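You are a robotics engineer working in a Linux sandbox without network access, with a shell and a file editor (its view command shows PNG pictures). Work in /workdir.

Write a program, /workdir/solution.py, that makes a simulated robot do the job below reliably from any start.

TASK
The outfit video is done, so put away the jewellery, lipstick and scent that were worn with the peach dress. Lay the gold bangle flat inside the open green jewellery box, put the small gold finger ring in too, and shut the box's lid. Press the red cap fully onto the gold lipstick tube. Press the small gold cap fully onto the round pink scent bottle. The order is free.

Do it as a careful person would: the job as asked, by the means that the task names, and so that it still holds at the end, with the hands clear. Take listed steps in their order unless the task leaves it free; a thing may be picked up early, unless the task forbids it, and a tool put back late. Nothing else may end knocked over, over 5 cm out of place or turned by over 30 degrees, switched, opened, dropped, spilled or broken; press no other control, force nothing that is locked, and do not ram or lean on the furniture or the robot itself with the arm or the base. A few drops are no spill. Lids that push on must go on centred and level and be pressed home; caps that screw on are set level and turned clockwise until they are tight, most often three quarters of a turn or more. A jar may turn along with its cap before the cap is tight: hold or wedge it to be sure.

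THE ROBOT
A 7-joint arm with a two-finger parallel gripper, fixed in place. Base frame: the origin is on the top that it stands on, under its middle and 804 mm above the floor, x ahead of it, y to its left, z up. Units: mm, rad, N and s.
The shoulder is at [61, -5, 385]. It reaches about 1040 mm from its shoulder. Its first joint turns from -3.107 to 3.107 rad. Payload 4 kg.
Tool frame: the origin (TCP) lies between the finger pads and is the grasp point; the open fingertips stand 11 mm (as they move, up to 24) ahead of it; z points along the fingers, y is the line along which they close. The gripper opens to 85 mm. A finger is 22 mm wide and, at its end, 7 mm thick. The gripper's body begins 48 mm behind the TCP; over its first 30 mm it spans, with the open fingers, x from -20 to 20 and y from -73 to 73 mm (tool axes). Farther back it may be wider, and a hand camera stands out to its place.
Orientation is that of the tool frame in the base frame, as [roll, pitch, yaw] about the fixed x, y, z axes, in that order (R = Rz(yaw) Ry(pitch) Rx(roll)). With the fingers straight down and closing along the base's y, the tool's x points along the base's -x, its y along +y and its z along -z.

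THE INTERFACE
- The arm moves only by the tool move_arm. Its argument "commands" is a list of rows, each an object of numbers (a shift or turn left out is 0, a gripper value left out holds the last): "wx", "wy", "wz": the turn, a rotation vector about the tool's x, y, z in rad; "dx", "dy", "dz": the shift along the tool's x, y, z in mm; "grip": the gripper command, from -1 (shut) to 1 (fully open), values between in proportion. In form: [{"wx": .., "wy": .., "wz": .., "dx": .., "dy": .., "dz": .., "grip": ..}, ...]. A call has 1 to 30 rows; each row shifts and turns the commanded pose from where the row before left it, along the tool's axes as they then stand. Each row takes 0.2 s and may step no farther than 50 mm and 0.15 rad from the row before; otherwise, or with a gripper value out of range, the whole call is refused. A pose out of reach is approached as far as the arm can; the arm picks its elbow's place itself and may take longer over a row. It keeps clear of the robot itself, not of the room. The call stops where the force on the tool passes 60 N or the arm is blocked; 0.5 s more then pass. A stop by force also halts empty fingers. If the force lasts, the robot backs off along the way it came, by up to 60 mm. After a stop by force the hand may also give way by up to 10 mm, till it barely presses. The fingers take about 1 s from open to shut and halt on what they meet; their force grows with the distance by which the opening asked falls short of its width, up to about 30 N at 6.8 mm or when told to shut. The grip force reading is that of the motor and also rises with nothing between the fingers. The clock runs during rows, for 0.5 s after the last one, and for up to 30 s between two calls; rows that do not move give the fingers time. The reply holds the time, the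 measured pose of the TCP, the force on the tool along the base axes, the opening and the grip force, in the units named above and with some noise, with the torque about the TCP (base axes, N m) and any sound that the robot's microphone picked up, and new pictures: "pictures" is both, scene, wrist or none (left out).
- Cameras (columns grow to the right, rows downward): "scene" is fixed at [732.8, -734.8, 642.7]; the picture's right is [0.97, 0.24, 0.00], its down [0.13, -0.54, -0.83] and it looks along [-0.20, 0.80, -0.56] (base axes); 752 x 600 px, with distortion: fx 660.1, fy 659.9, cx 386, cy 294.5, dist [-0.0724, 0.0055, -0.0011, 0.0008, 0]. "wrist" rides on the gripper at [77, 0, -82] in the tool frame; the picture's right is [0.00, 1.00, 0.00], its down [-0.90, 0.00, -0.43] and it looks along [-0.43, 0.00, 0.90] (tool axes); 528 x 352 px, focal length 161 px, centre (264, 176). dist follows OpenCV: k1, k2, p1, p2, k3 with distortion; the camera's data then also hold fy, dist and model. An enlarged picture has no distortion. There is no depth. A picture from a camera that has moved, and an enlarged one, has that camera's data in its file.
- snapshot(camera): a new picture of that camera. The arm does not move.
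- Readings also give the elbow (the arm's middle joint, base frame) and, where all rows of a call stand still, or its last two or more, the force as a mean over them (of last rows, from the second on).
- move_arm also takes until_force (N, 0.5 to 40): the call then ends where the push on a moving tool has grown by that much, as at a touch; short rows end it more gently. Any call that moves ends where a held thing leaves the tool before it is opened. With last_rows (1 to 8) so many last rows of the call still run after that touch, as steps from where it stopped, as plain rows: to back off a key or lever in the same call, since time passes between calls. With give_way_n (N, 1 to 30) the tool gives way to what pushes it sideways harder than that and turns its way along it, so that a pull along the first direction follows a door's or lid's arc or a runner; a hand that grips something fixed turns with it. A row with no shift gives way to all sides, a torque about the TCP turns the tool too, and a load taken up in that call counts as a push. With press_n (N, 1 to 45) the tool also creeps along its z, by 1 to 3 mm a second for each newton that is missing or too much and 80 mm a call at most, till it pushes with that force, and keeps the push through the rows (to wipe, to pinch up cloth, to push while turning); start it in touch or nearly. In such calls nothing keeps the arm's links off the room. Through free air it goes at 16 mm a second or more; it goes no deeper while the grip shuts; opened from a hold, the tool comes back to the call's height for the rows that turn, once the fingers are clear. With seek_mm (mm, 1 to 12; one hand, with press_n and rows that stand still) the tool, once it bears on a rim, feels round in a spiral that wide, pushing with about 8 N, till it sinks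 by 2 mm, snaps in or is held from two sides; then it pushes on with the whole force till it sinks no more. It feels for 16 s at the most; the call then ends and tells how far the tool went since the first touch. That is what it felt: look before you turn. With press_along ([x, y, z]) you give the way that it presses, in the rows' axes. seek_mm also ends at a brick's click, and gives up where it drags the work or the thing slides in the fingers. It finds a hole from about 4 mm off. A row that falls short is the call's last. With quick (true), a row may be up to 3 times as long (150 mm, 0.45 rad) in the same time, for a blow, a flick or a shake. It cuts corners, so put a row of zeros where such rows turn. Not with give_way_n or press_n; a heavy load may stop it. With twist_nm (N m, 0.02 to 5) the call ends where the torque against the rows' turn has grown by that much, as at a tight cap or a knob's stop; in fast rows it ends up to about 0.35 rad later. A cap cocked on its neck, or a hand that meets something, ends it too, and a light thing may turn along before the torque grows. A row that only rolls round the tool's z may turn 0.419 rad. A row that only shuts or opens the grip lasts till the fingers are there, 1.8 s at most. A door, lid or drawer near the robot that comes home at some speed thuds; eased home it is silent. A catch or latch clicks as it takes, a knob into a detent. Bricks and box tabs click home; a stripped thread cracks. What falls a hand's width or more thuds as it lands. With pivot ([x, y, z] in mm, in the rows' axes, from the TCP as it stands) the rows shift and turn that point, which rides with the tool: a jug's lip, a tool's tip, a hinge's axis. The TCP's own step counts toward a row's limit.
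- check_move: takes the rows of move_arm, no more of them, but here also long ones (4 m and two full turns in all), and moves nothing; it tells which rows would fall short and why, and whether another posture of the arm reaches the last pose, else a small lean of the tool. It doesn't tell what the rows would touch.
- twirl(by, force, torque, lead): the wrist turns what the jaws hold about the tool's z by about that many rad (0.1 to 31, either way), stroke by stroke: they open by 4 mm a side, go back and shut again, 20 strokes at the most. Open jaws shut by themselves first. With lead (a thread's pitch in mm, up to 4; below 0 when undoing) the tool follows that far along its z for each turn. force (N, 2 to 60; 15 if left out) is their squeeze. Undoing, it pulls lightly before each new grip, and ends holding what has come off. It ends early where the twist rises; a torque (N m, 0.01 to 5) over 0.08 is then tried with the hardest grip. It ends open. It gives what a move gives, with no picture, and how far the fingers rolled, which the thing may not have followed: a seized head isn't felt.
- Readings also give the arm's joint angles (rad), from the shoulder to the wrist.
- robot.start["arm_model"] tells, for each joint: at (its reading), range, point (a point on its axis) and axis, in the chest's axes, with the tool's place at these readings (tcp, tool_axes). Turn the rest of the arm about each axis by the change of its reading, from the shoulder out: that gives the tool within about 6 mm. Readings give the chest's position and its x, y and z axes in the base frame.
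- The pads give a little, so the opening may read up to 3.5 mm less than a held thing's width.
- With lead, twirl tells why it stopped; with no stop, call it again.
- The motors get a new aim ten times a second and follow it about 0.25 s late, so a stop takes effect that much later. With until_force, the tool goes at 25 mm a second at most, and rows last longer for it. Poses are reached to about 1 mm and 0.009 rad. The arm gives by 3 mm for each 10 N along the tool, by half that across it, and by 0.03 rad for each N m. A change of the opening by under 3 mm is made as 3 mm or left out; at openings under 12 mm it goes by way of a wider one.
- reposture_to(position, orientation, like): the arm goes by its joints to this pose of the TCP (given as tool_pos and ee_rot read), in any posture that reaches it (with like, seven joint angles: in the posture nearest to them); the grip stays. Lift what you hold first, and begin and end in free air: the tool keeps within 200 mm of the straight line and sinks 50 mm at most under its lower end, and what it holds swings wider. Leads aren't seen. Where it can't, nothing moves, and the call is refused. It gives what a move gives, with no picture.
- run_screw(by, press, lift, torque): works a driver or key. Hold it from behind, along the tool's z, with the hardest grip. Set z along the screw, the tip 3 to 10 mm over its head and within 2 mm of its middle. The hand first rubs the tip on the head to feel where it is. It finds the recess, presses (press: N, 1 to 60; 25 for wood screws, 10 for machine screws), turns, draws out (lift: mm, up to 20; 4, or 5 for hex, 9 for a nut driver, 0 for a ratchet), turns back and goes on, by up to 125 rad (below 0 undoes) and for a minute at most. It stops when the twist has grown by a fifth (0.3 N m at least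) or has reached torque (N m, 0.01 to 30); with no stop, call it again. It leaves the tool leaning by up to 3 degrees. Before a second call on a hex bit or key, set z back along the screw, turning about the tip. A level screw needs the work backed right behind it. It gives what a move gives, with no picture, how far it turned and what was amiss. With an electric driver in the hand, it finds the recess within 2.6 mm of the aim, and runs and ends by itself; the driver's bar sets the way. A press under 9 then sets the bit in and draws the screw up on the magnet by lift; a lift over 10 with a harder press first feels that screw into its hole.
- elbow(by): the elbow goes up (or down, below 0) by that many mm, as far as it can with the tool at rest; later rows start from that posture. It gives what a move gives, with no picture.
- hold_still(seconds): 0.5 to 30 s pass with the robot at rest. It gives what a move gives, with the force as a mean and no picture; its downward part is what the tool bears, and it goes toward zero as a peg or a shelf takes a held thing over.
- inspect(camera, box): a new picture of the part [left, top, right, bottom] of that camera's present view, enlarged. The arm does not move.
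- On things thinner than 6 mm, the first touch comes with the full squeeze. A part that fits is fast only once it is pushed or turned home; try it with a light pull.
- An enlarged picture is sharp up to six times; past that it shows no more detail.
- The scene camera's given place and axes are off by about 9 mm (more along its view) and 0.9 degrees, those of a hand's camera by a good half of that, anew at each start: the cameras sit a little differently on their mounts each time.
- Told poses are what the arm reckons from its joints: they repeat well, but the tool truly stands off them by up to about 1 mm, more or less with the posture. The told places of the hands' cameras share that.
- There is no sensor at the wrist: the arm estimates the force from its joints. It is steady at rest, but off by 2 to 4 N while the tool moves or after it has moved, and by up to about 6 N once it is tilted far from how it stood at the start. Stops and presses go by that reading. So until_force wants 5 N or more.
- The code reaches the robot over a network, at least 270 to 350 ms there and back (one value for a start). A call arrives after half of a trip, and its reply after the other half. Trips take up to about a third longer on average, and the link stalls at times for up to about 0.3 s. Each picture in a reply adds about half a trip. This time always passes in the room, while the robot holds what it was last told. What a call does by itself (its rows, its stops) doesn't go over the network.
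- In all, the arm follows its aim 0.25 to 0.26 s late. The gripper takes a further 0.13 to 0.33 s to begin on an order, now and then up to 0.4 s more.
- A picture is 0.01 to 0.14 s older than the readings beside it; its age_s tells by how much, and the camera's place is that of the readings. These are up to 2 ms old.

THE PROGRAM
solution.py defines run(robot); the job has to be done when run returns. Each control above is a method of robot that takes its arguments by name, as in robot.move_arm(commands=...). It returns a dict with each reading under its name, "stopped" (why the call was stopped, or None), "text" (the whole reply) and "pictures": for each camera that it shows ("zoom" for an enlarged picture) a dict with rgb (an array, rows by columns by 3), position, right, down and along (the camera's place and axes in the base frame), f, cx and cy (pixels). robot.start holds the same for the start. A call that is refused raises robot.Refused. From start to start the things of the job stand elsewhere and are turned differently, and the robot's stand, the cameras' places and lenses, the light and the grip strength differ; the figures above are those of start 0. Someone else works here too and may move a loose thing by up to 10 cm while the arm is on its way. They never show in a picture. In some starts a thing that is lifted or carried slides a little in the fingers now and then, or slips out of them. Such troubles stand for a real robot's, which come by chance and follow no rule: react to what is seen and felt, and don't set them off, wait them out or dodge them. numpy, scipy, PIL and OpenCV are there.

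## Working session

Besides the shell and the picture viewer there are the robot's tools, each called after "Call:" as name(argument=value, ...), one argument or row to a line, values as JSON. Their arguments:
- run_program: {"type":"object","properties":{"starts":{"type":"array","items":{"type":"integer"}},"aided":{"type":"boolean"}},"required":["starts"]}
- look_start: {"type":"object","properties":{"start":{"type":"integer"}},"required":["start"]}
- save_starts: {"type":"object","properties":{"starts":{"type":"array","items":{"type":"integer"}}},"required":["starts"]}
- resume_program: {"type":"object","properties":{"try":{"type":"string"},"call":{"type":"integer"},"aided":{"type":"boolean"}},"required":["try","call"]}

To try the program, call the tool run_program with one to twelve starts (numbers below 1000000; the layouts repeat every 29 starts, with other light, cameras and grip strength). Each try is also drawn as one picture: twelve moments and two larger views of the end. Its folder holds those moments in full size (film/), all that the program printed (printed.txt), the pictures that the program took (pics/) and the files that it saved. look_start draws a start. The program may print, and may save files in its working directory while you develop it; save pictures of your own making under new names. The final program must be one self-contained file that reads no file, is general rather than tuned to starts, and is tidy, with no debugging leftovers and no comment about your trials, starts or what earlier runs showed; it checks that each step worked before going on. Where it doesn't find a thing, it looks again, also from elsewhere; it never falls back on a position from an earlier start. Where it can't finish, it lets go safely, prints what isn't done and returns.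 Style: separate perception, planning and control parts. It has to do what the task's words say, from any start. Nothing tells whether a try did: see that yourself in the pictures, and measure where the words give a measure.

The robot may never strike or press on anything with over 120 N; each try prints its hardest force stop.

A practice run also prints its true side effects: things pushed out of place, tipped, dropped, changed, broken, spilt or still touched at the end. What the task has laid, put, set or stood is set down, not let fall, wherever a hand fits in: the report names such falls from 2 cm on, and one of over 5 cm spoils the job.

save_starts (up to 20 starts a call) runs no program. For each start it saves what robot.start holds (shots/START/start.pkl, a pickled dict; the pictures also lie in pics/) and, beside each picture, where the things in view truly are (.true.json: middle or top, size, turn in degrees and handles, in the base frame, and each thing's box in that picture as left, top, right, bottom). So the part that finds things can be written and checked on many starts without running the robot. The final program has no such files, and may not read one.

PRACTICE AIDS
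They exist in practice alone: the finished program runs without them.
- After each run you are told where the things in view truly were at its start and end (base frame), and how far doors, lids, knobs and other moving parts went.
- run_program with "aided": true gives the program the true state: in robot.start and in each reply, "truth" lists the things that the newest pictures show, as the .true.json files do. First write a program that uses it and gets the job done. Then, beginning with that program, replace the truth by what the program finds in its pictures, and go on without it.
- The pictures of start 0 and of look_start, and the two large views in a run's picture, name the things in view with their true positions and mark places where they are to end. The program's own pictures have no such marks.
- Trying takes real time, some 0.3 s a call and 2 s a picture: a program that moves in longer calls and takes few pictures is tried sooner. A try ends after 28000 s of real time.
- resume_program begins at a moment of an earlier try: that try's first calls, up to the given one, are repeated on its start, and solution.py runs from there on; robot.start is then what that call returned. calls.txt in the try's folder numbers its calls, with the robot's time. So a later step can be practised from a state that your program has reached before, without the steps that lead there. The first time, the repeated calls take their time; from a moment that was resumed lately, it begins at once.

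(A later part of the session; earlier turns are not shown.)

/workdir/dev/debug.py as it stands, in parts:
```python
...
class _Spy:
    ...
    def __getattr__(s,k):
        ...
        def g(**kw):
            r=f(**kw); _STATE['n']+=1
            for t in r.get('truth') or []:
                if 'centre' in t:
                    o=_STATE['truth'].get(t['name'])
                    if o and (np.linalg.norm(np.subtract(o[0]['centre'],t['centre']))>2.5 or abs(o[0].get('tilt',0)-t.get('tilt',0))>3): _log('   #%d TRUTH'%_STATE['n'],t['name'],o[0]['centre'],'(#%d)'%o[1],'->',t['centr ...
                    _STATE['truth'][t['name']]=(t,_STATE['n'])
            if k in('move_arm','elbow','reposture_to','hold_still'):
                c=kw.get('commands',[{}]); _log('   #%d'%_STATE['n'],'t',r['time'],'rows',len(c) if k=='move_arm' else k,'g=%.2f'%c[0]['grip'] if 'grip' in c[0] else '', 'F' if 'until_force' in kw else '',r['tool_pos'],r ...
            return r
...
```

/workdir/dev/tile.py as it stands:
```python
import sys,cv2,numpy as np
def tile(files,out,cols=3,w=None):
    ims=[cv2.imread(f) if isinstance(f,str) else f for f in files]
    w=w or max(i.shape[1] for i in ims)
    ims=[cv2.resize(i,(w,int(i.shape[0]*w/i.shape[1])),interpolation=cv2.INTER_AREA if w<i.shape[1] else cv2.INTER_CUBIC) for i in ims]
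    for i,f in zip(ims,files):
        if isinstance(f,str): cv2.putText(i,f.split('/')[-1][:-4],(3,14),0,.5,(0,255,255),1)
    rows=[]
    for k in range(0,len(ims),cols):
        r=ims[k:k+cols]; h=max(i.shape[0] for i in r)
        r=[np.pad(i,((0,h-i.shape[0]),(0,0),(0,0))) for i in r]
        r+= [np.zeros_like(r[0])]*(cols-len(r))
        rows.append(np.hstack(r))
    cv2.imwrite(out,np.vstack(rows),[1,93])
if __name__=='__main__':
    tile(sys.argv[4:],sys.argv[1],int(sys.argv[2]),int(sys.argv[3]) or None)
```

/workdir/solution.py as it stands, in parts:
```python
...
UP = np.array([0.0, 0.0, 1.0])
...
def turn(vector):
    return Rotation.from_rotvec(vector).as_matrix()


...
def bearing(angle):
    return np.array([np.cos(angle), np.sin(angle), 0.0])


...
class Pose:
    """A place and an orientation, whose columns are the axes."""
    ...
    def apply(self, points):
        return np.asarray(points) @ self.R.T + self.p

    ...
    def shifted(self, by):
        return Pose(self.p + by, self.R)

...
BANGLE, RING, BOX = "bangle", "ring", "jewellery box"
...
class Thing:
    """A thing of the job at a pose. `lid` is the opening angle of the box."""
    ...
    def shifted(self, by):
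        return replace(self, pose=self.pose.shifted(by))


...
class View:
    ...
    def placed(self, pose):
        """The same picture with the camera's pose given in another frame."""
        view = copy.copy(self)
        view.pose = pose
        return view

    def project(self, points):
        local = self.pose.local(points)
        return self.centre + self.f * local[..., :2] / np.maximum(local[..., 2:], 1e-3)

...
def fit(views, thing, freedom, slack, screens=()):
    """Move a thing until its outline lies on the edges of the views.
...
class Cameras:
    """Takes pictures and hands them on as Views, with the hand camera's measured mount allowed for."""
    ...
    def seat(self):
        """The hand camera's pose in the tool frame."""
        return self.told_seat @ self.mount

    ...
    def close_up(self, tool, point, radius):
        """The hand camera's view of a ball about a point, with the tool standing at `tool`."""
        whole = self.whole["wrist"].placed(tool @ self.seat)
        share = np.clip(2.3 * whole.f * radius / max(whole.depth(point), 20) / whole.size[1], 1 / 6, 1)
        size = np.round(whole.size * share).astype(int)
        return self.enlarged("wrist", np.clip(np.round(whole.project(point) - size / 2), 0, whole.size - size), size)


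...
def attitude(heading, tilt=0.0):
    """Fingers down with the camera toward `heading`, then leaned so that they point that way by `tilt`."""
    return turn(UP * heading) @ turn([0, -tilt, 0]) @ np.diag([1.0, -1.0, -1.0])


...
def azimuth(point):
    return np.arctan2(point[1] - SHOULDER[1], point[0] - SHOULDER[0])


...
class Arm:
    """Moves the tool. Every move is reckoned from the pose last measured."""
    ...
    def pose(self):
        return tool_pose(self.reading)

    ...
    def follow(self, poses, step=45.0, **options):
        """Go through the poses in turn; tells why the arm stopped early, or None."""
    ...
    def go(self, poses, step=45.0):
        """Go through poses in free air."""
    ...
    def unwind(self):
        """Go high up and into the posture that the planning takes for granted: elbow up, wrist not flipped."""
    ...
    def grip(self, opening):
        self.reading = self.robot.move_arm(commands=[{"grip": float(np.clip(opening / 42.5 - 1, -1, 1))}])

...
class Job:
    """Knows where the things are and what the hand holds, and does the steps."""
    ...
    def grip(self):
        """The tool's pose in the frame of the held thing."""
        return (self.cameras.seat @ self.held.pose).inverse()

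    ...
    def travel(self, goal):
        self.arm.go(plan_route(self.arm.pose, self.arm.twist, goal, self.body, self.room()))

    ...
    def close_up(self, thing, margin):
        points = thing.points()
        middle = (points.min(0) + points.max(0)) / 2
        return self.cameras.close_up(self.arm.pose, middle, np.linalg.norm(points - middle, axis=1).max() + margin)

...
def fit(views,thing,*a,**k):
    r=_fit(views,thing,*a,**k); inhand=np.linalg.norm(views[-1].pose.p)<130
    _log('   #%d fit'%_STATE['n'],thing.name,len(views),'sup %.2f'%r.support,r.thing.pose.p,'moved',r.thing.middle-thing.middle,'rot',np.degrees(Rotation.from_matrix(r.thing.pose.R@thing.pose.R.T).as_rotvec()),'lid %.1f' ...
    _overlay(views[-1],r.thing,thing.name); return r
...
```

```bash
cd /workdir && for s in 20 12; do echo == $s; grep -n -B14 -A3 "held thing left" runs/010_start$s/log.txt | cut -c1-210 | head -22; done; grep -h TRUTH runs/010_start*/log.txt | cut -c1-150 | awk '{print}' | head -80
```

```text
== 20
151-   #97 fit ring 1 sup 0.98 [ 585.18 -281.41   -4.43] moved [-0.16 -0.16  0.  ] rot [0. 0. 0.]  ERR [-0.82 -0.41 -0.53] tilt 0
152-   #98 t 198.8 rows 5  F [585.7, -280.7, 18.5] [-3.14, 0.0, 0.524] f [-0.6, 0.9, 5.8] w 38.1 q [-0.5  1.1 -0.   1.3  0.   0.7  1. ]  
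153-   #99 t 200.7 rows 1 g=-1.00  [586.4, -280.1, 19.7] [3.142, -0.002, 0.524] f [-1.1, 1.9, 8.3] w 24.0 q [-0.5  1.1 -0.   1.3  0.   0.7  1. ]  
154-   #101 fit ring 1 sup 0.82 [-0.25 -0.34 23.74] moved [ 0.   -0.05  0.  ] rot [0. 0. 0.]  INHAND
155-   #101 fit ring 1 sup 0.94 [-1.03 -0.37 24.42] moved [-0.75 -0.04  0.68] rot [-0.12 -0.95  0.16]  INHAND
156-   #102 TRUTH ring [586.0, -281.0, -2.0] (#101) -> [584.0, -282.0, 12.0] tilt 0
157-   #102 t 202.9 rows 1   [583.8, -281.8, 33.5] [-3.14, 0.003, 0.523] f [-0.1, 0.2, 0.1] w 24.0 q [-0.5  1.1 -0.   1.3  0.   0.8  1. ]  
158-   #103 TRUTH ring [584.0, -282.0, 12.0] (#102) -> [586.0, -281.0, 17.0] tilt 0
159-   #103 t 204.0 rows 1   [585.8, -280.7, 38.8] [3.142, 0.003, 0.523] f [-0.8, 0.0, 0.9] w 24.0 q [-0.5  1.1 -0.   1.3  0.   0.8  1. ]  
160-   plan plan_placing [342.21  88.23  26.23] twist -2.49 tilt 0 span 301 cost 3.53
161-> measure jewellery box #103 cpu 12
162-   #104 TRUTH ring [586.0, -281.0, 17.0] (#103) -> [501.0, -14.0, 157.0] tilt 0
163-   #104 t 211.2 rows 30   [500.3, -14.5, 178.7] [-3.136, -0.005, -1.056] f [-0.5, -0.8, 0.4] w 24.0 q [ 0.3  0.6  0.5  1.9 -0.4  0.7 -0.7]  
164-   #105 TRUTH ring [501.0, -14.0, 157.0] (#104) -> [412.0, 73.0, 48.0] tilt 0
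165:   #105 t 215.0 rows 21   [404.1, 79.2, 218.9] [-3.137, 0.0, -1.941] f [0.8, -0.4, 0.8] w 0.0 q [ 0.8  0.5  0.8  2.1 -0.5  0.7 -1.7] thud stopped in row 16: the held thing left the tool; the commanded pose 
166:< measure SETBACK the arm stopped: stopped in row 16: the held thing left the tool; the commanded pose is now the measured one
167:< stow SETBACK the arm stopped: stopped in row 16: the held thing left the tool; the commanded pose is now the measured one
168-> recover #105 cpu 12
169-   #106 t 216.1 rows 1   [404.0, 79.2, 218.7] [-3.137, 0.0, -1.939] f [0.4, -0.7, 1.1] w 0.0 q [ 0.8  0.5  0.8  2.1 -0.5  0.7 -1.7]  
170-   #107 t 217.5 rows 3   [403.5, 79.0, 340.2] [-3.135, 0.0, -1.939] f [-0.9, 0.9, 0.5] w 0.0 q [ 1.   0.2  0.9  1.9 -0.2  1.1 -1.9]  
== 12
148-   #88 t 173.9 rows 15   [602.6, 187.4, 127.9] [-3.14, 0.002, 1.305] f [0.6, 0.6, 1.7] w 38.0 q [ 0.4  0.9  0.1  1.4 -0.1  0.9  1.1]  
149-   #90 t 176.4 rows 5   [668.5, 168.2, 127.6] [3.14, -0.005, 1.312] f [1.5, -1.3, 1.6] w 38.0 q [ 0.3  1.   0.1  1.1 -0.1  1.   1.1]  
150-   #91 fit ring 2 sup 0.99 [647.47 215.7   -0.41] moved [ 0.09 -0.05  0.45] rot [0. 0. 0.]  ERR [-0.53 -0.3  -0.51] tilt 0
151-   #92 t 179.2 rows 6   [648.3, 216.0, 43.0] [-3.14, 0.004, 1.311] f [1.2, 0.9, 2.8] w 38.0 q [ 0.4  1.2  0.1  1.1 -0.1  0.9  1. ]  
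152-   #93 fit ring 1 sup 1.00 [647.41 215.56  -0.41] moved [-0.06 -0.14  0.  ] rot [0. 0. 0.]  ERR [-0.59 -0.44 -0.51] tilt 0
153-   #94 t 182.1 rows 5  F [647.7, 216.2, 22.9] [-3.14, 0.004, 1.313] f [-0.5, 1.1, 2.9] w 38.0 q [ 0.4  1.2  0.1  1.1 -0.1  0.9  1. ]  stopped in row 5: the force on the tool changed by as much as was asked;
154-   #95 t 183.8 rows 1 g=-1.00  [648.2, 215.7, 24.0] [3.14, 0.002, 1.302] f [1.0, 0.5, 4.4] w 24.8 q [ 0.4  1.2  0.1  1.1 -0.1  0.9  1. ]  
155-   #97 fit ring 1 sup 0.99 [ 0.75 -0.55 24.33] moved [ 0.  -0.3  0. ] rot [0. 0. 0.]  INHAND
156-   #97 fit ring 1 sup 0.99 [-0.22 -0.59 25.55] moved [-0.93 -0.04  1.22] rot [-0.29 -1.31  0.69]  INHAND
157-   #98 TRUTH ring [648.0, 216.0, 2.0] (#97) -> [646.0, 216.0, 19.0] tilt 0
158-   #98 t 186.2 rows 1   [646.6, 216.1, 41.4] [-3.14, 0.0, 1.312] f [1.2, 0.0, 1.5] w 24.8 q [ 0.4  1.2  0.1  1.1 -0.1  0.9  1. ]  
159-   plan plan_placing [378.66 380.42  29.06] twist 1.64 tilt 0 span 498 cost 1.84
160-> measure jewellery box #98 cpu 8
161-   #99 TRUTH ring [646.0, 216.0, 19.0] (#98) -> [610.0, 226.0, 2.0] tilt 0
162:   #99 t 188.6 rows 22   [601.3, 246.9, 156.2] [-3.142, -0.004, 1.517] f [0.8, -0.2, 1.3] w 0.0 q [ 0.4  0.9  0.   1.2 -0.   1.   1.1] thud stopped in row 7: the held thing left the tool; the commanded pose
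163:< measure SETBACK the arm stopped: stopped in row 7: the held thing left the tool; the commanded pose is now the measured one
164:< stow SETBACK the arm stopped: stopped in row 7: the held thing left the tool; the commanded pose is now the measured one
165-> recover #99 cpu 8
166-   #100 t 189.6 rows 1   [601.3, 246.8, 156.2] [-3.14, -0.004, 1.513] f [0.1, 0.7, 1.7] w 0.0 q [ 0.4  0.9  0.   1.2 -0.   1.   1.1]  
167-> stow ring #100 cpu 8
   #12 TRUTH boot lace end [279.0, -189.0, 177.0] (#12) -> [311.0, -194.0, 177.0] tilt None
   #12 TRUTH boot lace end [311.0, -194.0, 177.0] (#12) -> [389.0, -194.0, 177.0] tilt None
   #13 TRUTH boot lace end [389.0, -194.0, 177.0] (#12) -> [279.0, -189.0, 177.0] tilt None
   #13 TRUTH boot lace end [279.0, -189.0, 177.0] (#13) -> [311.0, -194.0, 177.0] tilt None
   #13 TRUTH boot lace end [311.0, -194.0, 177.0] (#13) -> [389.0, -194.0, 177.0] tilt None
   #14 TRUTH boot lace end [389.0, -194.0, 177.0] (#13) -> [279.0, -189.0, 177.0] tilt None
   #14 TRUTH boot lace end [279.0, -189.0, 177.0] (#14) -> [311.0, -194.0, 177.0] tilt None
   #14 TRUTH boot lace end [311.0, -194.0, 177.0] (#14) -> [389.0, -194.0, 177.0] tilt None
   #37 TRUTH boot lace end [389.0, -194.0, 177.0] (#37) -> [311.0, -194.0, 177.0] tilt None
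   #37 TRUTH boot lace end [311.0, -194.0, 177.0] (#37) -> [279.0, -189.0, 177.0] tilt None
   #38 TRUTH boot lace end [279.0, -189.0, 177.0] (#37) -> [389.0, -194.0, 177.0] tilt None
   #38 TRUTH boot lace end [389.0, -194.0, 177.0] (#38) -> [311.0, -194.0, 177.0] tilt None
   #38 TRUTH boot lace end [311.0, -194.0, 177.0] (#38) -> [279.0, -189.0, 177.0] tilt None
   #39 TRUTH boot lace end [279.0, -189.0, 177.0] (#38) -> [389.0, -194.0, 177.0] tilt None
   #39 TRUTH boot lace end [389.0, -194.0, 177.0] (#39) -> [311.0, -194.0, 177.0] tilt None
   #39 TRUTH boot lace end [311.0, -194.0, 177.0] (#39) -> [279.0, -189.0, 177.0] tilt None
   #40 TRUTH boot lace end [279.0, -189.0, 177.0] (#39) -> [389.0, -194.0, 177.0] tilt None
   #40 TRUTH boot lace end [389.0, -194.0, 177.0] (#40) -> [311.0, -194.0, 177.0] tilt None
   #40 TRUTH boot lace end [311.0, -194.0, 177.0] (#40) -> [279.0, -189.0, 177.0] tilt None
   #41 TRUTH boot lace end [279.0, -189.0, 177.0] (#40) -> [389.0, -194.0, 177.0] tilt None
   #41 TRUTH boot lace end [389.0, -194.0, 177.0] (#41) -> [311.0, -194.0, 177.0] tilt None
   #41 TRUTH boot lace end [311.0, -194.0, 177.0] (#41) -> [279.0, -189.0, 177.0] tilt None
   #42 TRUTH boot lace end [279.0, -189.0, 177.0] (#41) -> [389.0, -194.0, 177.0] tilt None
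   #42 TRUTH boot lace end [389.0, -194.0, 177.0] (#42) -> [311.0, -194.0, 177.0] tilt None
   #42 TRUTH boot lace end [311.0, -194.0, 177.0] (#42) -> [279.0, -189.0, 177.0] tilt None
   #43 TRUTH boot lace end [279.0, -189.0, 177.0] (#42) -> [389.0, -194.0, 177.0] tilt None
   #43 TRUTH boot lace end [389.0, -194.0, 177.0] (#43) -> [311.0, -194.0, 177.0] tilt None
   #43 TRUTH boot lace end [311.0, -194.0, 177.0] (#43) -> [279.0, -189.0, 177.0] tilt None
   #44 TRUTH boot lace end [279.0, -189.0, 177.0] (#43) -> [389.0, -194.0, 177.0] tilt None
   #44 TRUTH boot lace end [389.0, -194.0, 177.0] (#44) -> [311.0, -194.0, 177.0] tilt None
   #44 TRUTH boot lace end [311.0, -194.0, 177.0] (#44) -> [279.0, -189.0, 177.0] tilt None
   #47 TRUTH boot lace end [279.0, -189.0, 177.0] (#44) -> [389.0, -194.0, 177.0] tilt None
   #47 TRUTH boot lace end [389.0, -194.0, 177.0] (#47) -> [311.0, -194.0, 177.0] tilt None
   #47 TRUTH boot lace end [311.0, -194.0, 177.0] (#47) -> [279.0, -189.0, 177.0] tilt None
   #48 TRUTH boot lace end [279.0, -189.0, 177.0] (#47) -> [389.0, -194.0, 177.0] tilt None
   #48 TRUTH boot lace end [389.0, -194.0, 177.0] (#48) -> [311.0, -194.0, 177.0] tilt None
   #48 TRUTH boot lace end [311.0, -194.0, 177.0] (#48) -> [279.0, -189.0, 177.0] tilt None
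   #49 TRUTH boot lace end [279.0, -189.0, 177.0] (#48) -> [389.0, -194.0, 177.0] tilt None
   #49 TRUTH boot lace end [389.0, -194.0, 177.0] (#49) -> [311.0, -194.0, 177.0] tilt None
   #49 TRUTH boot lace end [311.0, -194.0, 177.0] (#49) -> [279.0, -189.0, 177.0] tilt None
   #50 TRUTH boot lace end [279.0, -189.0, 177.0] (#49) -> [389.0, -194.0, 177.0] tilt None
   #50 TRUTH boot lace end [389.0, -194.0, 177.0] (#50) -> [311.0, -194.0, 177.0] tilt None
   #50 TRUTH boot lace end [311.0, -194.0, 177.0] (#50) -> [279.0, -189.0, 177.0] tilt None
   #51 TRUTH boot lace end [279.0, -189.0, 177.0] (#50) -> [389.0, -194.0, 177.0] tilt None
   #51 TRUTH boot lace end [389.0, -194.0, 177.0] (#51) -> [311.0, -194.0, 177.0] tilt None
   #52 TRUTH boot lace end [311.0, -194.0, 177.0] (#51) -> [389.0, -194.0, 177.0] tilt None
   #52 TRUTH boot lace end [389.0, -194.0, 177.0] (#52) -> [311.0, -194.0, 177.0] tilt None
   #53 TRUTH boot lace end [311.0, -194.0, 177.0] (#52) -> [389.0, -194.0, 177.0] tilt None
   #53 TRUTH boot lace end [389.0, -194.0, 177.0] (#53) -> [311.0, -194.0, 177.0] tilt None
   #54 TRUTH boot lace end [311.0, -194.0, 177.0] (#53) -> [389.0, -194.0, 177.0] tilt None
   #54 TRUTH boot lace end [389.0, -194.0, 177.0] (#54) -> [311.0, -194.0, 177.0] tilt None
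   #55 TRUTH boot lace end [311.0, -194.0, 177.0] (#54) -> [279.0, -189.0, 177.0] tilt None
   #55 TRUTH boot lace end [279.0, -189.0, 177.0] (#55) -> [311.0, -194.0, 177.0] tilt None
   #55 TRUTH boot lace end [311.0, -194.0, 177.0] (#55) -> [389.0, -194.0, 177.0] tilt None
   #56 TRUTH boot lace end [389.0, -194.0, 177.0] (#55) -> [279.0, -189.0, 177.0] tilt None
   #56 TRUTH boot lace end [279.0, -189.0, 177.0] (#56) -> [311.0, -194.0, 177.0] tilt None
   #56 TRUTH boot lace end [311.0, -194.0, 177.0] (#56) -> [389.0, -194.0, 177.0] tilt None
   #57 TRUTH boot lace end [389.0, -194.0, 177.0] (#57) -> [311.0, -194.0, 177.0] tilt None
   #57 TRUTH boot lace end [311.0, -194.0, 177.0] (#57) -> [279.0, -189.0, 177.0] tilt None
   #57 TRUTH boot lace end [279.0, -189.0, 177.0] (#57) -> [201.0, -189.0, 177.0] tilt None
   #58 TRUTH boot lace end [201.0, -189.0, 177.0] (#57) -> [389.0, -194.0, 177.0] tilt None
   #58 TRUTH boot lace end [389.0, -194.0, 177.0] (#58) -> [311.0, -194.0, 177.0] tilt None
   #58 TRUTH boot lace end [311.0, -194.0, 177.0] (#58) -> [279.0, -189.0, 177.0] tilt None
   #58 TRUTH boot lace end [279.0, -189.0, 177.0] (#58) -> [201.0, -189.0, 177.0] tilt None
   #59 TRUTH boot lace end [201.0, -189.0, 177.0] (#58) -> [389.0, -194.0, 177.0] tilt None
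   #59 TRUTH boot lace end [389.0, -194.0, 177.0] (#59) -> [311.0, -194.0, 177.0] tilt None
   #59 TRUTH boot lace end [311.0, -194.0, 177.0] (#59) -> [279.0, -189.0, 177.0] tilt None
   #60 TRUTH boot lace end [279.0, -189.0, 177.0] (#59) -> [389.0, -194.0, 177.0] tilt None
   #60 TRUTH boot lace end [389.0, -194.0, 177.0] (#60) -> [311.0, -194.0, 177.0] tilt None
   #60 TRUTH boot lace end [311.0, -194.0, 177.0] (#60) -> [279.0, -189.0, 177.0] tilt None
   #61 TRUTH boot lace end [279.0, -189.0, 177.0] (#60) -> [389.0, -194.0, 177.0] tilt None
   #61 TRUTH boot lace end [389.0, -194.0, 177.0] (#61) -> [311.0, -194.0, 177.0] tilt None
   #61 TRUTH boot lace end [311.0, -194.0, 177.0] (#61) -> [279.0, -189.0, 177.0] tilt None
   #62 TRUTH boot lace end [279.0, -189.0, 177.0] (#61) -> [389.0, -194.0, 177.0] tilt None
   #62 TRUTH boot lace end [389.0, -194.0, 177.0] (#62) -> [311.0, -194.0, 177.0] tilt None
   #62 TRUTH boot lace end [311.0, -194.0, 177.0] (#62) -> [279.0, -189.0, 177.0] tilt None
   #63 TRUTH boot lace end [279.0, -189.0, 177.0] (#62) -> [389.0, -194.0, 177.0] tilt None
   #63 TRUTH boot lace end [389.0, -194.0, 177.0] (#63) -> [311.0, -194.0, 177.0] tilt None
   #64 TRUTH boot lace end [311.0, -194.0, 177.0] (#63) -> [389.0, -194.0, 177.0] tilt None
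   #64 TRUTH boot lace end [389.0, -194.0, 177.0] (#64) -> [311.0, -194.0, 177.0] tilt None
```

View /workdir/runs/010_start20/film.png

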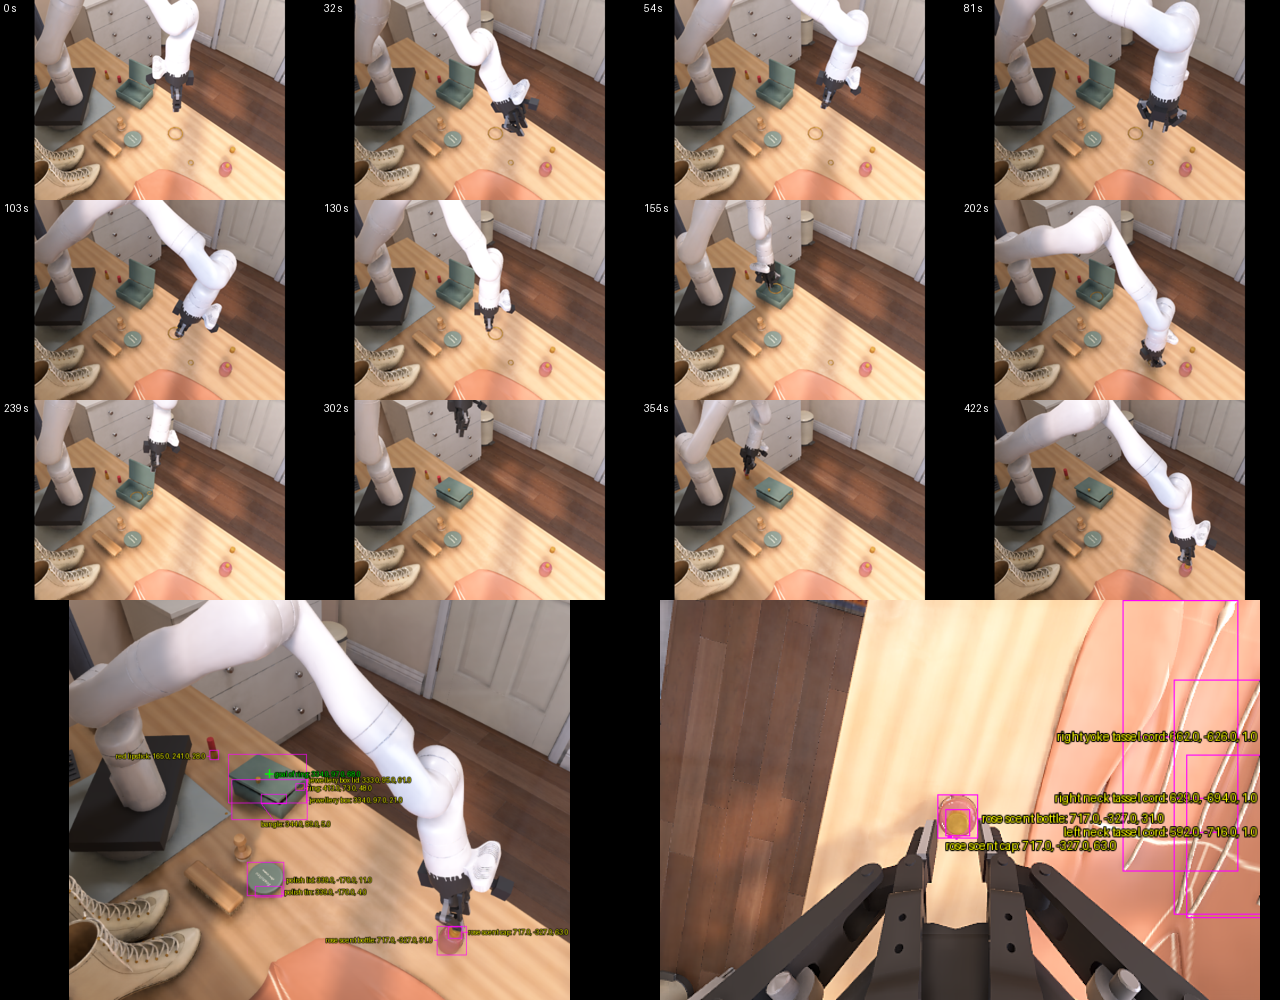

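```bash
cd /workdir && sed -i "s/                if 'centre' in t:$/                if 'centre' in t and t['name'] in _TN.values():/" dev/debug.py; for s in 20 12 1 28; do echo == $s; grep -E "INHAND|< press|> press|snap|SETBACK" runs/010_start$s/log.txt | cut -c1-170 ; done
```

```text
== 20
   #68 fit bangle 1 sup 0.66 [  1.36 -31.91  23.8 ] moved [0.   2.12 0.  ] rot [0. 0. 0.]  INHAND
   #68 fit bangle 1 sup 0.74 [  0.81 -31.85  23.65] moved [-0.54  0.06 -0.15] rot [-0.08 -0.22 -0.02]  INHAND
   #75 fit bangle 1 sup 0.75 [  0.98 -31.82  23.57] moved [ 0.15  0.03 -0.08] rot [-0.01  0.27  0.01]  INHAND
   #101 fit ring 1 sup 0.82 [-0.25 -0.34 23.74] moved [ 0.   -0.05  0.  ] rot [0. 0. 0.]  INHAND
   #101 fit ring 1 sup 0.94 [-1.03 -0.37 24.42] moved [-0.75 -0.04  0.68] rot [-0.12 -0.95  0.16]  INHAND
< measure SETBACK the arm stopped: stopped in row 16: the held thing left the tool; the commanded pose is now the measured one
< stow SETBACK the arm stopped: stopped in row 16: the held thing left the tool; the commanded pose is now the measured one
< pick SETBACK the hand cannot take the ring as it lies
< stow SETBACK the hand cannot take the ring as it lies
< pick SETBACK the hand cannot take the ring as it lies
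< stow SETBACK the hand cannot take the ring as it lies
< pick SETBACK the hand cannot take the ring as it lies
< stow SETBACK the hand cannot take the ring as it lies
< pick SETBACK the hand cannot take the ring as it lies
< stow SETBACK the hand cannot take the ring as it lies
< shut_lid SETBACK the lid is not shut
   #174 fit red cap 1 sup 0.68 [ 7.79 -0.15 38.56] moved [0.   1.07 0.  ] rot [0. 0. 0.]  INHAND
   #174 fit red cap 1 sup 0.86 [ 8.31 -0.48 38.18] moved [ 0.84  0.37 -0.48] rot [ 1.94 -0.97 -0.69]  INHAND
   #180 fit red cap 1 sup 0.88 [ 8.72 -0.74 38.34] moved [-0.81 -0.61  0.62] rot [-0.98  3.82  0.36]  INHAND
   #182 fit red cap 1 sup 0.83 [ 8.57 -0.43 37.88] moved [ 0.62  0.67 -0.76] rot [ 0.99 -2.41 -0.41]  INHAND
> press #187 cpu 16
   #199 t 354.3 rows 1   [174.6, 245.3, 64.0] [-3.119, 0.412, 0.536] f [0.2, 0.2, 11.0] w 19.2 q [ 0.7  0.9 -0.3  2.1  0.   0.6 -0.4] snap 
< press home
   #219 fit gold cap 1 sup 0.97 [-4.36 -0.44 30.68] moved [0.   0.19 0.  ] rot [0. 0. 0.]  INHAND
   #219 fit gold cap 1 sup 0.98 [-4.88 -0.42 31.3 ] moved [-0.74 -0.01  0.55] rot [-0.16  1.3  -0.08]  INHAND
   #225 fit gold cap 1 sup 1.00 [-5.2  -0.45 31.66] moved [-0.29 -0.01  0.37] rot [ 0.1  -0.17  0.02]  INHAND
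   #227 fit gold cap 1 sup 0.88 [-5.18 -0.43 31.74] moved [-0.31  0.    0.43] rot [0.08 0.06 0.02]  INHAND
> press #228 cpu 17
   #243 t 416.6 rows 1   [711.3, -323.5, 82.7] [3.138, -0.361, -0.522] f [-1.1, 0.5, 12.4] w 21.3 q [-0.4  1.1  0.1  1.2 -0.1  0.5 -0. ] snap 
< press home
== 12
   #66 fit bangle 1 sup 0.77 [-0.02 30.94 24.8 ] moved [ 0.   -1.12  0.  ] rot [0. 0. 0.]  INHAND
   #66 fit bangle 1 sup 0.77 [ 0.08 30.81 24.48] moved [ 0.09 -0.15 -0.32] rot [-0.3   0.03  0.01]  INHAND
   #73 fit bangle 1 sup 0.77 [-0.17 30.89 24.5 ] moved [-0.24  0.09  0.02] rot [0.02 0.02 0.15]  INHAND
   #97 fit ring 1 sup 0.99 [ 0.75 -0.55 24.33] moved [ 0.  -0.3  0. ] rot [0. 0. 0.]  INHAND
   #97 fit ring 1 sup 0.99 [-0.22 -0.59 25.55] moved [-0.93 -0.04  1.22] rot [-0.29 -1.31  0.69]  INHAND
< measure SETBACK the arm stopped: stopped in row 7: the held thing left the tool; the commanded pose is now the measured one
< stow SETBACK the arm stopped: stopped in row 7: the held thing left the tool; the commanded pose is now the measured one
   #114 fit ring 1 sup 0.90 [ 1.34 -0.56 24.58] moved [ 0.   -0.74  0.  ] rot [0. 0. 0.]  INHAND
   #114 fit ring 1 sup 0.93 [ 0.91 -0.55 24.96] moved [-0.43  0.01  0.38] rot [ 0.05 -0.02  0.06]  INHAND
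   #120 fit ring 1 sup 0.92 [ 0.27 -0.68 25.71] moved [-0.63 -0.13  0.75] rot [-0.04 -0.17 -0.06]  INHAND
   #165 fit red cap 1 sup 0.67 [ 8.61 -0.58 38.88] moved [ 0.   -0.33  0.  ] rot [0. 0. 0.]  INHAND
   #165 fit red cap 1 sup 0.69 [ 9.07 -0.56 38.63] moved [ 0.07 -0.28 -0.1 ] rot [-0.83  1.22  0.25]  INHAND
   #171 fit red cap 1 sup 0.96 [ 9.45 -0.48 38.33] moved [-0.85  0.25  0.24] rot [ 0.39  3.92 -0.31]  INHAND
   #173 fit red cap 1 sup 0.85 [ 8.71 -0.54 39.58] moved [-1.23 -0.14  1.5 ] rot [-0.24  1.59 -0.01]  INHAND
> press #174 cpu 11
   #187 t 339.8 rows 1   [193.5, 221.5, 66.9] [3.128, 0.421, 1.035] f [1.7, 2.1, 9.7] w 19.2 q [ 1.   0.9 -0.1  2.1  0.1  0.6 -0.1] snap 
< press home
   #204 fit gold cap 1 sup 0.94 [-15.88  -0.56  25.22] moved [ 0.   -0.36  0.  ] rot [0. 0. 0.]  INHAND
   #204 fit gold cap 1 sup 1.00 [-15.62  -0.61  28.01] moved [-0.4  -0.04  2.09] rot [0.05 5.36 0.05]  INHAND
   #210 fit gold cap 1 sup 1.00 [-15.81  -0.62  28.17] moved [-0.19 -0.    0.15] rot [0.08 0.07 0.06]  INHAND
   #212 fit gold cap 1 sup 1.00 [-15.69  -0.64  28.02] moved [-0.07 -0.02  0.01] rot [0.06 0.02 0.03]  INHAND
> press #213 cpu 12
   #230 t 402.0 rows 1   [914.7, 417.0, 85.9] [-3.131, -0.867, 0.515] f [-1.0, 1.0, 10.5] w 20.8 q [ 0.4  1.5  0.1  0.4 -0.3  0.4  0.3] snap 
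< press home
== 1
   #83 fit bangle 1 sup 0.60 [ -1.1  -30.4   23.44] moved [0.   1.14 0.  ] rot [0. 0. 0.]  INHAND
   #83 fit bangle 1 sup 0.75 [ -0.39 -30.43  23.52] moved [ 0.7  -0.02  0.08] rot [ 0.06  0.21 -0.4 ]  INHAND
   #89 fit bangle 1 sup 0.74 [ -0.71 -30.16  25.31] moved [-0.36  0.18  1.78] rot [-1.78  0.79  0.1 ]  INHAND
   #113 fit ring 1 sup 0.98 [-1.85  0.68 22.52] moved [0.  0.2 0. ] rot [0. 0. 0.]  INHAND
   #113 fit ring 1 sup 0.99 [-2.69  0.7  23.51] moved [-0.85  0.01  0.99] rot [-0.21  0.24  0.46]  INHAND
   #120 fit ring 1 sup 1.00 [-3.17  0.75 24.17] moved [-0.45  0.05  0.66] rot [ 0.04 -1.04  0.52]  INHAND
   #163 fit red cap 1 sup 0.64 [ 4.67  0.74 39.27] moved [0.   0.17 0.  ] rot [0. 0. 0.]  INHAND
   #163 fit red cap 1 sup 0.67 [ 4.84  0.78 39.05] moved [-0.33  0.02 -0.09] rot [-0.06  1.51  0.01]  INHAND
   #169 fit red cap 1 sup 0.90 [ 4.67  0.84 39.92] moved [-1.1   0.22  1.17] rot [ 0.48  2.86 -0.13]  INHAND
   #171 fit red cap 1 sup 0.71 [ 4.74  0.74 39.25] moved [ 0.86 -0.21 -0.93] rot [-0.32 -2.42  0.09]  INHAND
> press #176 cpu 14
   #188 t 335.7 rows 1   [295.4, 196.7, 64.3] [-3.14, 0.299, 1.04] f [-0.2, 0.5, 6.3] w 18.8 q [ 0.7  0.9 -0.1  2.   0.3  0.6 -0.1] snap 
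< press home
   #209 fit gold cap 1 sup 1.00 [-11.01   0.74  28.79] moved [0.   0.14 0.  ] rot [0. 0. 0.]  INHAND
   #209 fit gold cap 1 sup 1.00 [-12.     0.77  29.68] moved [-0.93  0.03  0.94] rot [ 0.01 -0.41  0.02]  INHAND
   #215 fit gold cap 1 sup 1.00 [-12.15   0.81  30.14] moved [-0.22  0.04  0.41] rot [0.  0.5 0. ]  INHAND
   #217 fit gold cap 1 sup 1.00 [-12.16   0.81  30.06] moved [-0.2   0.04  0.35] rot [0.   0.3  0.01]  INHAND
> press #222 cpu 14
   #237 t 401.3 rows 1   [823.9, 414.3, 83.6] [-3.135, -0.613, 0.513] f [-2.1, -1.8, 8.8] w 21.2 q [ 0.5  1.4 -0.1  0.7  0.1  0.5 -0. ] snap 
< press home
== 28
   #70 fit bangle 1 sup 0.69 [-0.27 30.77 24.41] moved [0.   0.15 0.  ] rot [0. 0. 0.]  INHAND
   #70 fit bangle 1 sup 0.76 [ 0.18 30.84 24.38] moved [ 0.44  0.07 -0.02] rot [-0.08  0.25 -0.13]  INHAND
   #77 fit bangle 1 sup 0.74 [ 0.1  30.71 24.7 ] moved [-0.07 -0.14  0.31] rot [-0.01 -0.1  -0.4 ]  INHAND
   #102 fit ring 1 sup 0.23 [-1.64 -0.56 23.45] moved [0.   0.89 0.  ] rot [0. 0. 0.]  INHAND
   #102 fit ring 1 sup 0.81 [-1.17 -0.72 24.08] moved [ 0.45 -0.17  0.63] rot [-0.06  0.66  0.07]  INHAND
   #110 fit ring 1 sup 0.82 [-1.47 -0.82 24.61] moved [-0.29 -0.1   0.54] rot [-0.09 -0.26  0.01]  INHAND
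   #155 fit red cap 1 sup 0.61 [ 5.62 -0.73 39.81] moved [0.   0.96 0.  ] rot [0. 0. 0.]  INHAND
   #155 fit red cap 1 sup 0.65 [ 6.33 -0.89 40.28] moved [-0.17  0.04  0.74] rot [ 0.56  2.73 -0.2 ]  INHAND
   #161 fit red cap 1 sup 0.94 [ 6.33 -0.89 40.54] moved [-0.33  0.02  0.37] rot [ 0.06  1.01 -0.05]  INHAND
   #163 fit red cap 1 sup 0.73 [ 6.24 -0.89 40.53] moved [-0.34  0.03  0.33] rot [ 0.06  0.75 -0.04]  INHAND
> press #166 cpu 10
   #179 t 308.9 rows 1   [342.2, 282.2, 64.6] [3.136, 0.264, 0.777] f [0.7, -0.3, 11.0] w 19.4 q [ 0.7  0.9 -0.1  1.7  0.2  0.8 -0.1] snap 
< press home
   #199 fit gold cap 1 sup 0.99 [-6.54 -0.79 31.67] moved [0.   0.91 0.  ] rot [0. 0. 0.]  INHAND
   #199 fit gold cap 1 sup 1.00 [-9.58 -0.71 32.  ] moved [-1.87  0.05  0.97] rot [-0.13 -7.47 -0.07]  INHAND
   #205 fit gold cap 1 sup 0.88 [-9.21 -0.66 32.  ] moved [ 0.25  0.02 -0.07] rot [-0.1   0.82 -0.09]  INHAND
   #207 fit gold cap 1 sup 0.99 [-9.2  -0.69 32.43] moved [0.11 0.02 0.27] rot [ 0.01  1.78 -0.01]  INHAND
> press #209 cpu 11
   #222 t 364.4 rows 1   [751.2, -326.7, 84.1] [3.14, -0.435, -0.52] f [0.1, 1.3, 9.6] w 21.3 q [-0.4  1.2  0.1  1.1 -0.1  0.5 -0.1] snap 
< press home
```

```bash
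cd /workdir && grep TRUTH runs/010_start{12,28}/log.txt | grep -E "scent cap|lipstick cap" | cut -c1-170 | head -24; cat > dev/exp_hold.py <<'E'

def run(robot):
    np.set_printoptions(precision=2,suppress=True)
    r=robot.snapshot(camera='wrist'); st=dict(robot.start); st.update(r); st['pictures']={'wrist':r['pictures']['wrist']}
    class R:
        start=st
        def __getattr__(s,k): return getattr(robot,k)
    rb=R(); arm=Arm(rb); cam=Cameras(rb)
    t=Thing(RING,Pose(np.array([0,0,24.5]),np.diag([1.,-1,-1])))
    def look(tag):
        nonlocal t
        v=cam.close_up(arm.pose,arm.pose.apply(t.middle),22)
        f=fit([v.placed(cam.seat)],t,(2,2,2,0.01,0.05,0.01),4); t=f.thing
        print(tag,arm.reading['time'],'w',arm.opening,'F',arm.reading['grasp_force'],'sup %.2f'%f.support,t.middle,'px',v.placed(cam.seat).project(t.middle)-v.centre,arm.reading['stopped'])
    look('table'); arm.follow([arm.pose.shifted(UP*15)]); look('up')
    for i in range(5):
        arm.reading=robot.hold_still(seconds=10); look('still')
        if arm.opening<5: return
    p=arm.pose
    for i in range(5):
        arm.follow([p.shifted(UP*60),p.shifted(np.array([0,-60,60])),p.shifted(UP*60),p]); look('moved')
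        if arm.opening<5: return
E
cat src/[a-z]_*.py dev/exp_hold.py > solution.py
```

```text
runs/010_start12/log.txt:   #166 TRUTH red lipstick cap [70.0, 320.0, 20.0] (#165) -> [69.0, 320.0, 75.0] tilt 0
runs/010_start12/log.txt:   #167 TRUTH red lipstick cap [69.0, 320.0, 75.0] (#166) -> [157.0, 232.0, 154.0] tilt 0
runs/010_start12/log.txt:   #169 TRUTH red lipstick cap [156.0, 232.0, 154.0] (#168) -> [217.0, 197.0, 155.0] tilt 0
runs/010_start12/log.txt:   #172 TRUTH red lipstick cap [217.0, 197.0, 155.0] (#171) -> [188.0, 213.0, 87.0] tilt 4
runs/010_start12/log.txt:   #174 TRUTH red lipstick cap [188.0, 213.0, 87.0] (#173) -> [190.0, 215.0, 70.0] tilt 4
runs/010_start12/log.txt:   #180 TRUTH red lipstick cap [190.0, 215.0, 64.0] (#179) -> [190.0, 214.0, 60.0] tilt 4
runs/010_start12/log.txt:   #181 TRUTH red lipstick cap [190.0, 214.0, 60.0] (#180) -> [190.0, 215.0, 57.0] tilt 4
runs/010_start12/log.txt:   #182 TRUTH red lipstick cap [190.0, 215.0, 57.0] (#181) -> [189.0, 214.0, 54.0] tilt 4
runs/010_start12/log.txt:   #189 TRUTH red lipstick cap [190.0, 215.0, 49.0] (#188) -> [189.0, 213.0, 49.0] tilt 0
runs/010_start12/log.txt:   #205 TRUTH rose scent cap [760.0, 380.0, 11.0] (#204) -> [759.0, 379.0, 47.0] tilt 0
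runs/010_start12/log.txt:   #206 TRUTH rose scent cap [759.0, 379.0, 47.0] (#205) -> [809.0, 409.0, 97.0] tilt 10
runs/010_start12/log.txt:   #208 TRUTH rose scent cap [809.0, 408.0, 97.0] (#207) -> [839.0, 345.0, 96.0] tilt 10
runs/010_start12/log.txt:   #211 TRUTH rose scent cap [839.0, 345.0, 96.0] (#210) -> [921.0, 420.0, 101.0] tilt 0
runs/010_start12/log.txt:   #213 TRUTH rose scent cap [920.0, 420.0, 101.0] (#212) -> [921.0, 421.0, 83.0] tilt 3
runs/010_start12/log.txt:   #216 TRUTH rose scent cap [922.0, 420.0, 80.0] (#215) -> [921.0, 422.0, 78.0] tilt 2
runs/010_start12/log.txt:   #219 TRUTH rose scent cap [921.0, 421.0, 75.0] (#218) -> [921.0, 421.0, 72.0] tilt 2
runs/010_start28/log.txt:   #156 TRUTH red lipstick cap [312.0, 212.0, 16.0] (#155) -> [312.0, 212.0, 70.0] tilt 0
runs/010_start28/log.txt:   #157 TRUTH red lipstick cap [312.0, 212.0, 70.0] (#156) -> [304.0, 286.0, 122.0] tilt 0
runs/010_start28/log.txt:   #159 TRUTH red lipstick cap [304.0, 286.0, 122.0] (#158) -> [356.0, 237.0, 122.0] tilt 0
runs/010_start28/log.txt:   #162 TRUTH red lipstick cap [355.0, 237.0, 122.0] (#161) -> [340.0, 278.0, 83.0] tilt 0
runs/010_start28/log.txt:   #164 TRUTH red lipstick cap [340.0, 278.0, 84.0] (#163) -> [340.0, 278.0, 65.0] tilt 0
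runs/010_start28/log.txt:   #172 TRUTH red lipstick cap [340.0, 279.0, 57.0] (#171) -> [340.0, 279.0, 54.0] tilt 0
runs/010_start28/log.txt:   #173 TRUTH red lipstick cap [340.0, 279.0, 54.0] (#172) -> [339.0, 279.0, 51.0] tilt 1
runs/010_start28/log.txt:   #174 TRUTH red lipstick cap [339.0, 279.0, 51.0] (#173) -> [340.0, 279.0, 47.0] tilt 0
```

Call:
resume_program(
  try="010_start12",
  call=97,
)

```text
start 12: the program ran to its end; ended at 249 s after 16 calls; force stops 0; side effects: ring was dropped, not set down; ring was let fall 6 cm into its place; picture: runs/011_start12/film.png
truly, at the start (base frame, mm): bangle middle [672.0, 397.0, 3.0], turned -96.0 degrees; jewellery box top [371.0, 370.0, 6.0], turned -35.0 degrees; ring middle [648.0, 216.0, 2.0], turned -66.0 degrees; jewellery box middle [371.0, 370.0, 25.0], turned -35.0 degrees; jewellery box lid middle [428.0, 330.0, 109.0], turned to 100.0 degrees (shut 0.0, open 100.0); red lipstick middle [189.0, 213.0, 32.0], turned 59.0 degrees; rose scent bottle middle [920.0, 421.0, 35.0], turned -178.0 degrees; red lipstick cap middle [70.0, 320.0, 20.0], turned 180.0 degrees
truly, at the end (base frame, mm): bangle middle [378.0, 381.0, 9.0], turned -71.0 degrees; jewellery box top [371.0, 370.0, 6.0], turned -35.0 degrees; ring middle [645.0, 216.0, 2.0], turned 39.0 degrees; jewellery box middle [371.0, 370.0, 25.0], turned -35.0 degrees; jewellery box lid middle [428.0, 330.0, 109.0], turned to 100.0 degrees (shut 0.0, open 100.0); red lipstick middle [189.0, 213.0, 32.0], turned 59.0 degrees; rose scent bottle middle [920.0, 421.0, 35.0], turned -178.0 degrees; rose scent cap middle [760.0, 380.0, 11.0], turned 180.0 degrees; polish lid middle [410.0, 120.0, 15.0], turned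 180.0 degrees; polish tin middle [410.0, 120.0, 8.0], turned 180.0 degrees; second bench drawer middle [893.0, 242.0, -127.0], slid to 0.0 (shut 0.0, open 340.0); third bench drawer middle [388.0, 242.0, -127.0], slid to -0.0 (shut 0.0, open 340.0); polish dauber middle [320.0, 130.0, 37.0], turned 180.0 degrees; shoe brush middle [350.0, 25.0, 20.0], turned -175.0 degrees; right yoke tassel cord middle [961.0, 25.0, 5.0]; right neck tassel cord middle [985.0, -46.0, 5.0]
truly, parts that move: jewellery box lid turns from 0 (shut) to 100 (open) degrees: 100 at the start, 100 to 100 on the way, 100 at the end; second bench drawer slides from 0 (shut) to 340 (open) mm: 0 at the start, 0 to 0 on the way, 0 at the end; third bench drawer slides from 0 (shut) to 340 (open) mm: -0 at the start, -0 to -0 on the way, -0 at the end
table 184.7 w 24.8 F 36.4 sup 0.95 [-4.51 -1.9  26.12] px [ -7.49 179.51] None
up 187.3 w 24.8 F 37.0 sup 0.98 [-5.4  -1.94 27.36] px [ -7.92 185.05] None
still 198.9 w 24.8 F 37.3 sup 0.98 [-5.54 -1.94 27.57] px [ -8.04 187.99] None
still 210.3 w 24.8 F 36.7 sup 0.99 [-5.59 -1.94 27.64] px [ -8.02 187.95] None
still 221.8 w 24.8 F 37.3 sup 0.99 [-5.53 -1.94 27.56] px [ -8.03 187.92] None
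still 233.3 w 24.8 F 37.0 sup 1.00 [-5.54 -1.95 27.59] px [ -8.1  187.85] None
still 244.8 w 24.8 F 36.8 sup 0.99 [-5.47 -1.95 27.51] px [ -8.12 187.83] None
moved 247.9 w 0.0 F 29.2 sup 0.01 [-4.61 -2.65 28.2 ] px [-12.99 180.01] stopped in row 7: the held thing left the tool; the commanded pose is now the measured one
```

```bash
cd /workdir/runs && python ../dev/tile.py /tmp/a.png 4 400 010_start12/o165_red* 010_start12/o171_red* 010_start12/o173_red* 010_start12/o204_gold* 010_start28/o155_red* 010_start28/o161_red* 010_start28/o199_gold* 010_start28/o207_gold* 010_start20/o174_red* 010_start20/o180_red* 010_start28/o102_ring* 010_start1/o089_bang*
```

```text
(no output)
```

View /tmp/a.png

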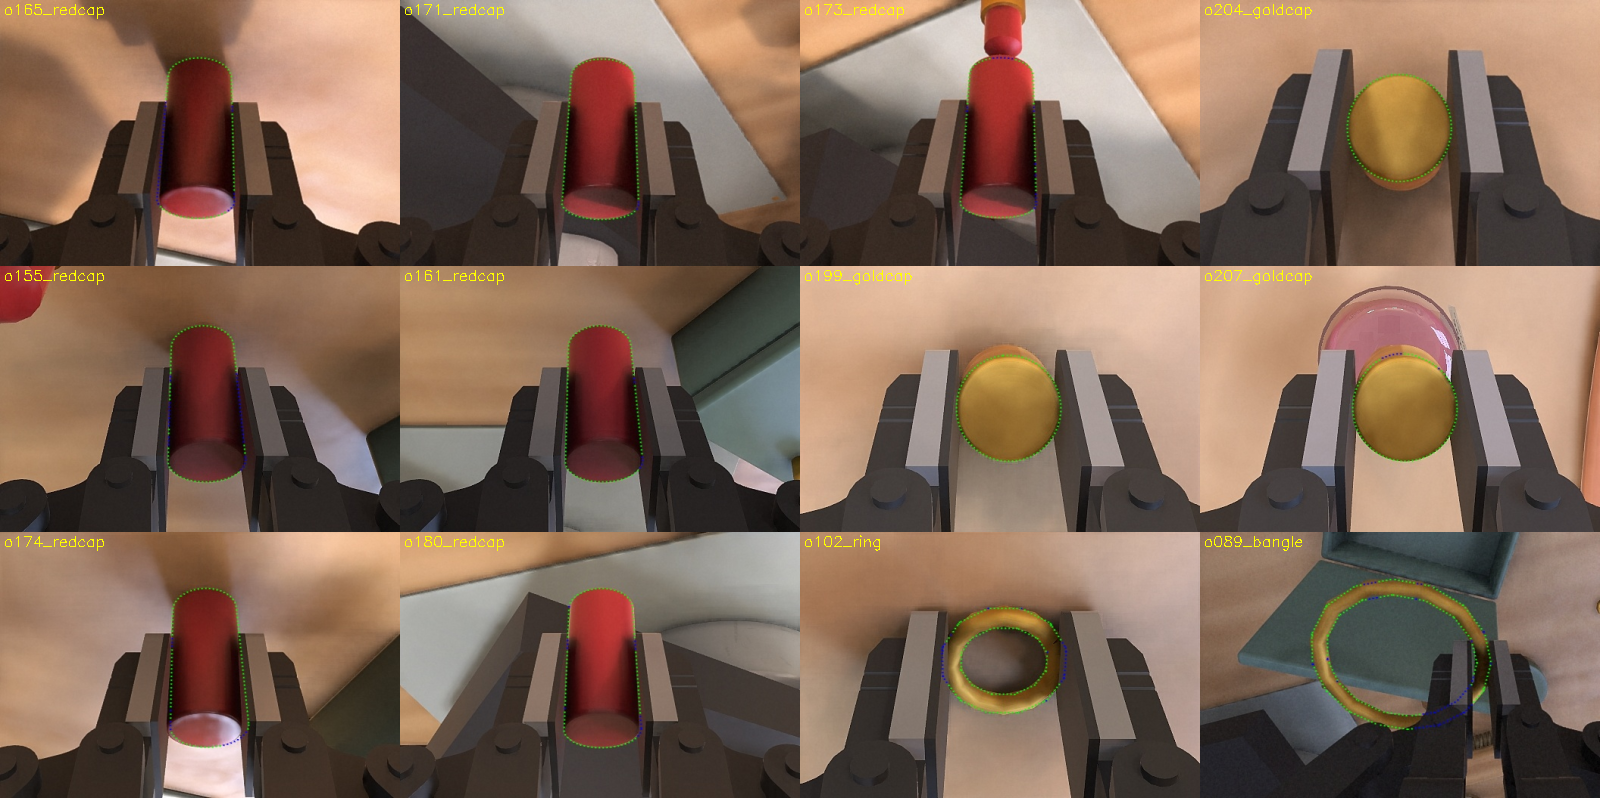

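```bash
cd /workdir
cat > dev/exp_head.py <<'E'

def _resumed(robot):
    np.set_printoptions(precision=2,suppress=True)
    r=robot.snapshot(camera='wrist'); s=robot.snapshot(camera='scene'); st=dict(robot.start); st.update(r); st['pictures']={'wrist':r['pictures']['wrist'],'scene':s['pictures']['scene']}
    class R:
        start=st; Refused=robot.Refused
        def __getattr__(s,k): return getattr(robot,k)
    return R()
E
cat > dev/exp_drop.py <<'E'
import pickle
def run(robot):
    rb=_resumed(robot); job=Job(rb); arm=job.arm
    name='rose scent cap' if arm.pose.p[0]>500 else 'red lipstick cap'
    p=arm.pose; d=bearing(azimuth(p.p)+(-1.57 if name[1]=='e' else 3.0))
    arm.go([p.shifted(UP*35)])
    rows=[dict(zip(('dx','dy','dz'),map(float,p.R.T@d*25))) for i in range(3)]; rows[0]['grip']=0.0
    arm.reading=rb.move_arm(commands=rows); arm.reading=rb.hold_still(seconds=3)
    r=rb.snapshot(camera='wrist'); r2=rb.snapshot(camera='scene')
    t=[t for t in r['truth']+r2['truth'] if t['name']==name]; print(t); c=np.array(t[0]['centre'])
    arm.grip(35); data=[]
    for spin in (0,1.3,2.6,-1.3,-2.6):
      for tilt in (-0.35,0.0) if spin==0 else (-0.35,):
        R=attitude(azimuth(c)+spin,tilt); ray=R@turn([0,-0.2,0])@UP; pose=Pose(c-230*ray-R@job.cameras.seat.p,R)
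        try: job.travel(pose)
        except Setback as e: print(spin,e); continue
        v=job.cameras.close_up(arm.pose,c,35); cv2.imwrite('v%d.jpg'%len(data),v.rgb[:,:,::-1]); data.append((v.rgb,v.pose.p,v.pose.R,v.f,v.centre))
    pickle.dump((t,data),open('drop.pkl','wb'))
E
cat src/[a-z]_*.py dev/exp_head.py dev/exp_drop.py > solution.py
```

```text
(no output)
```

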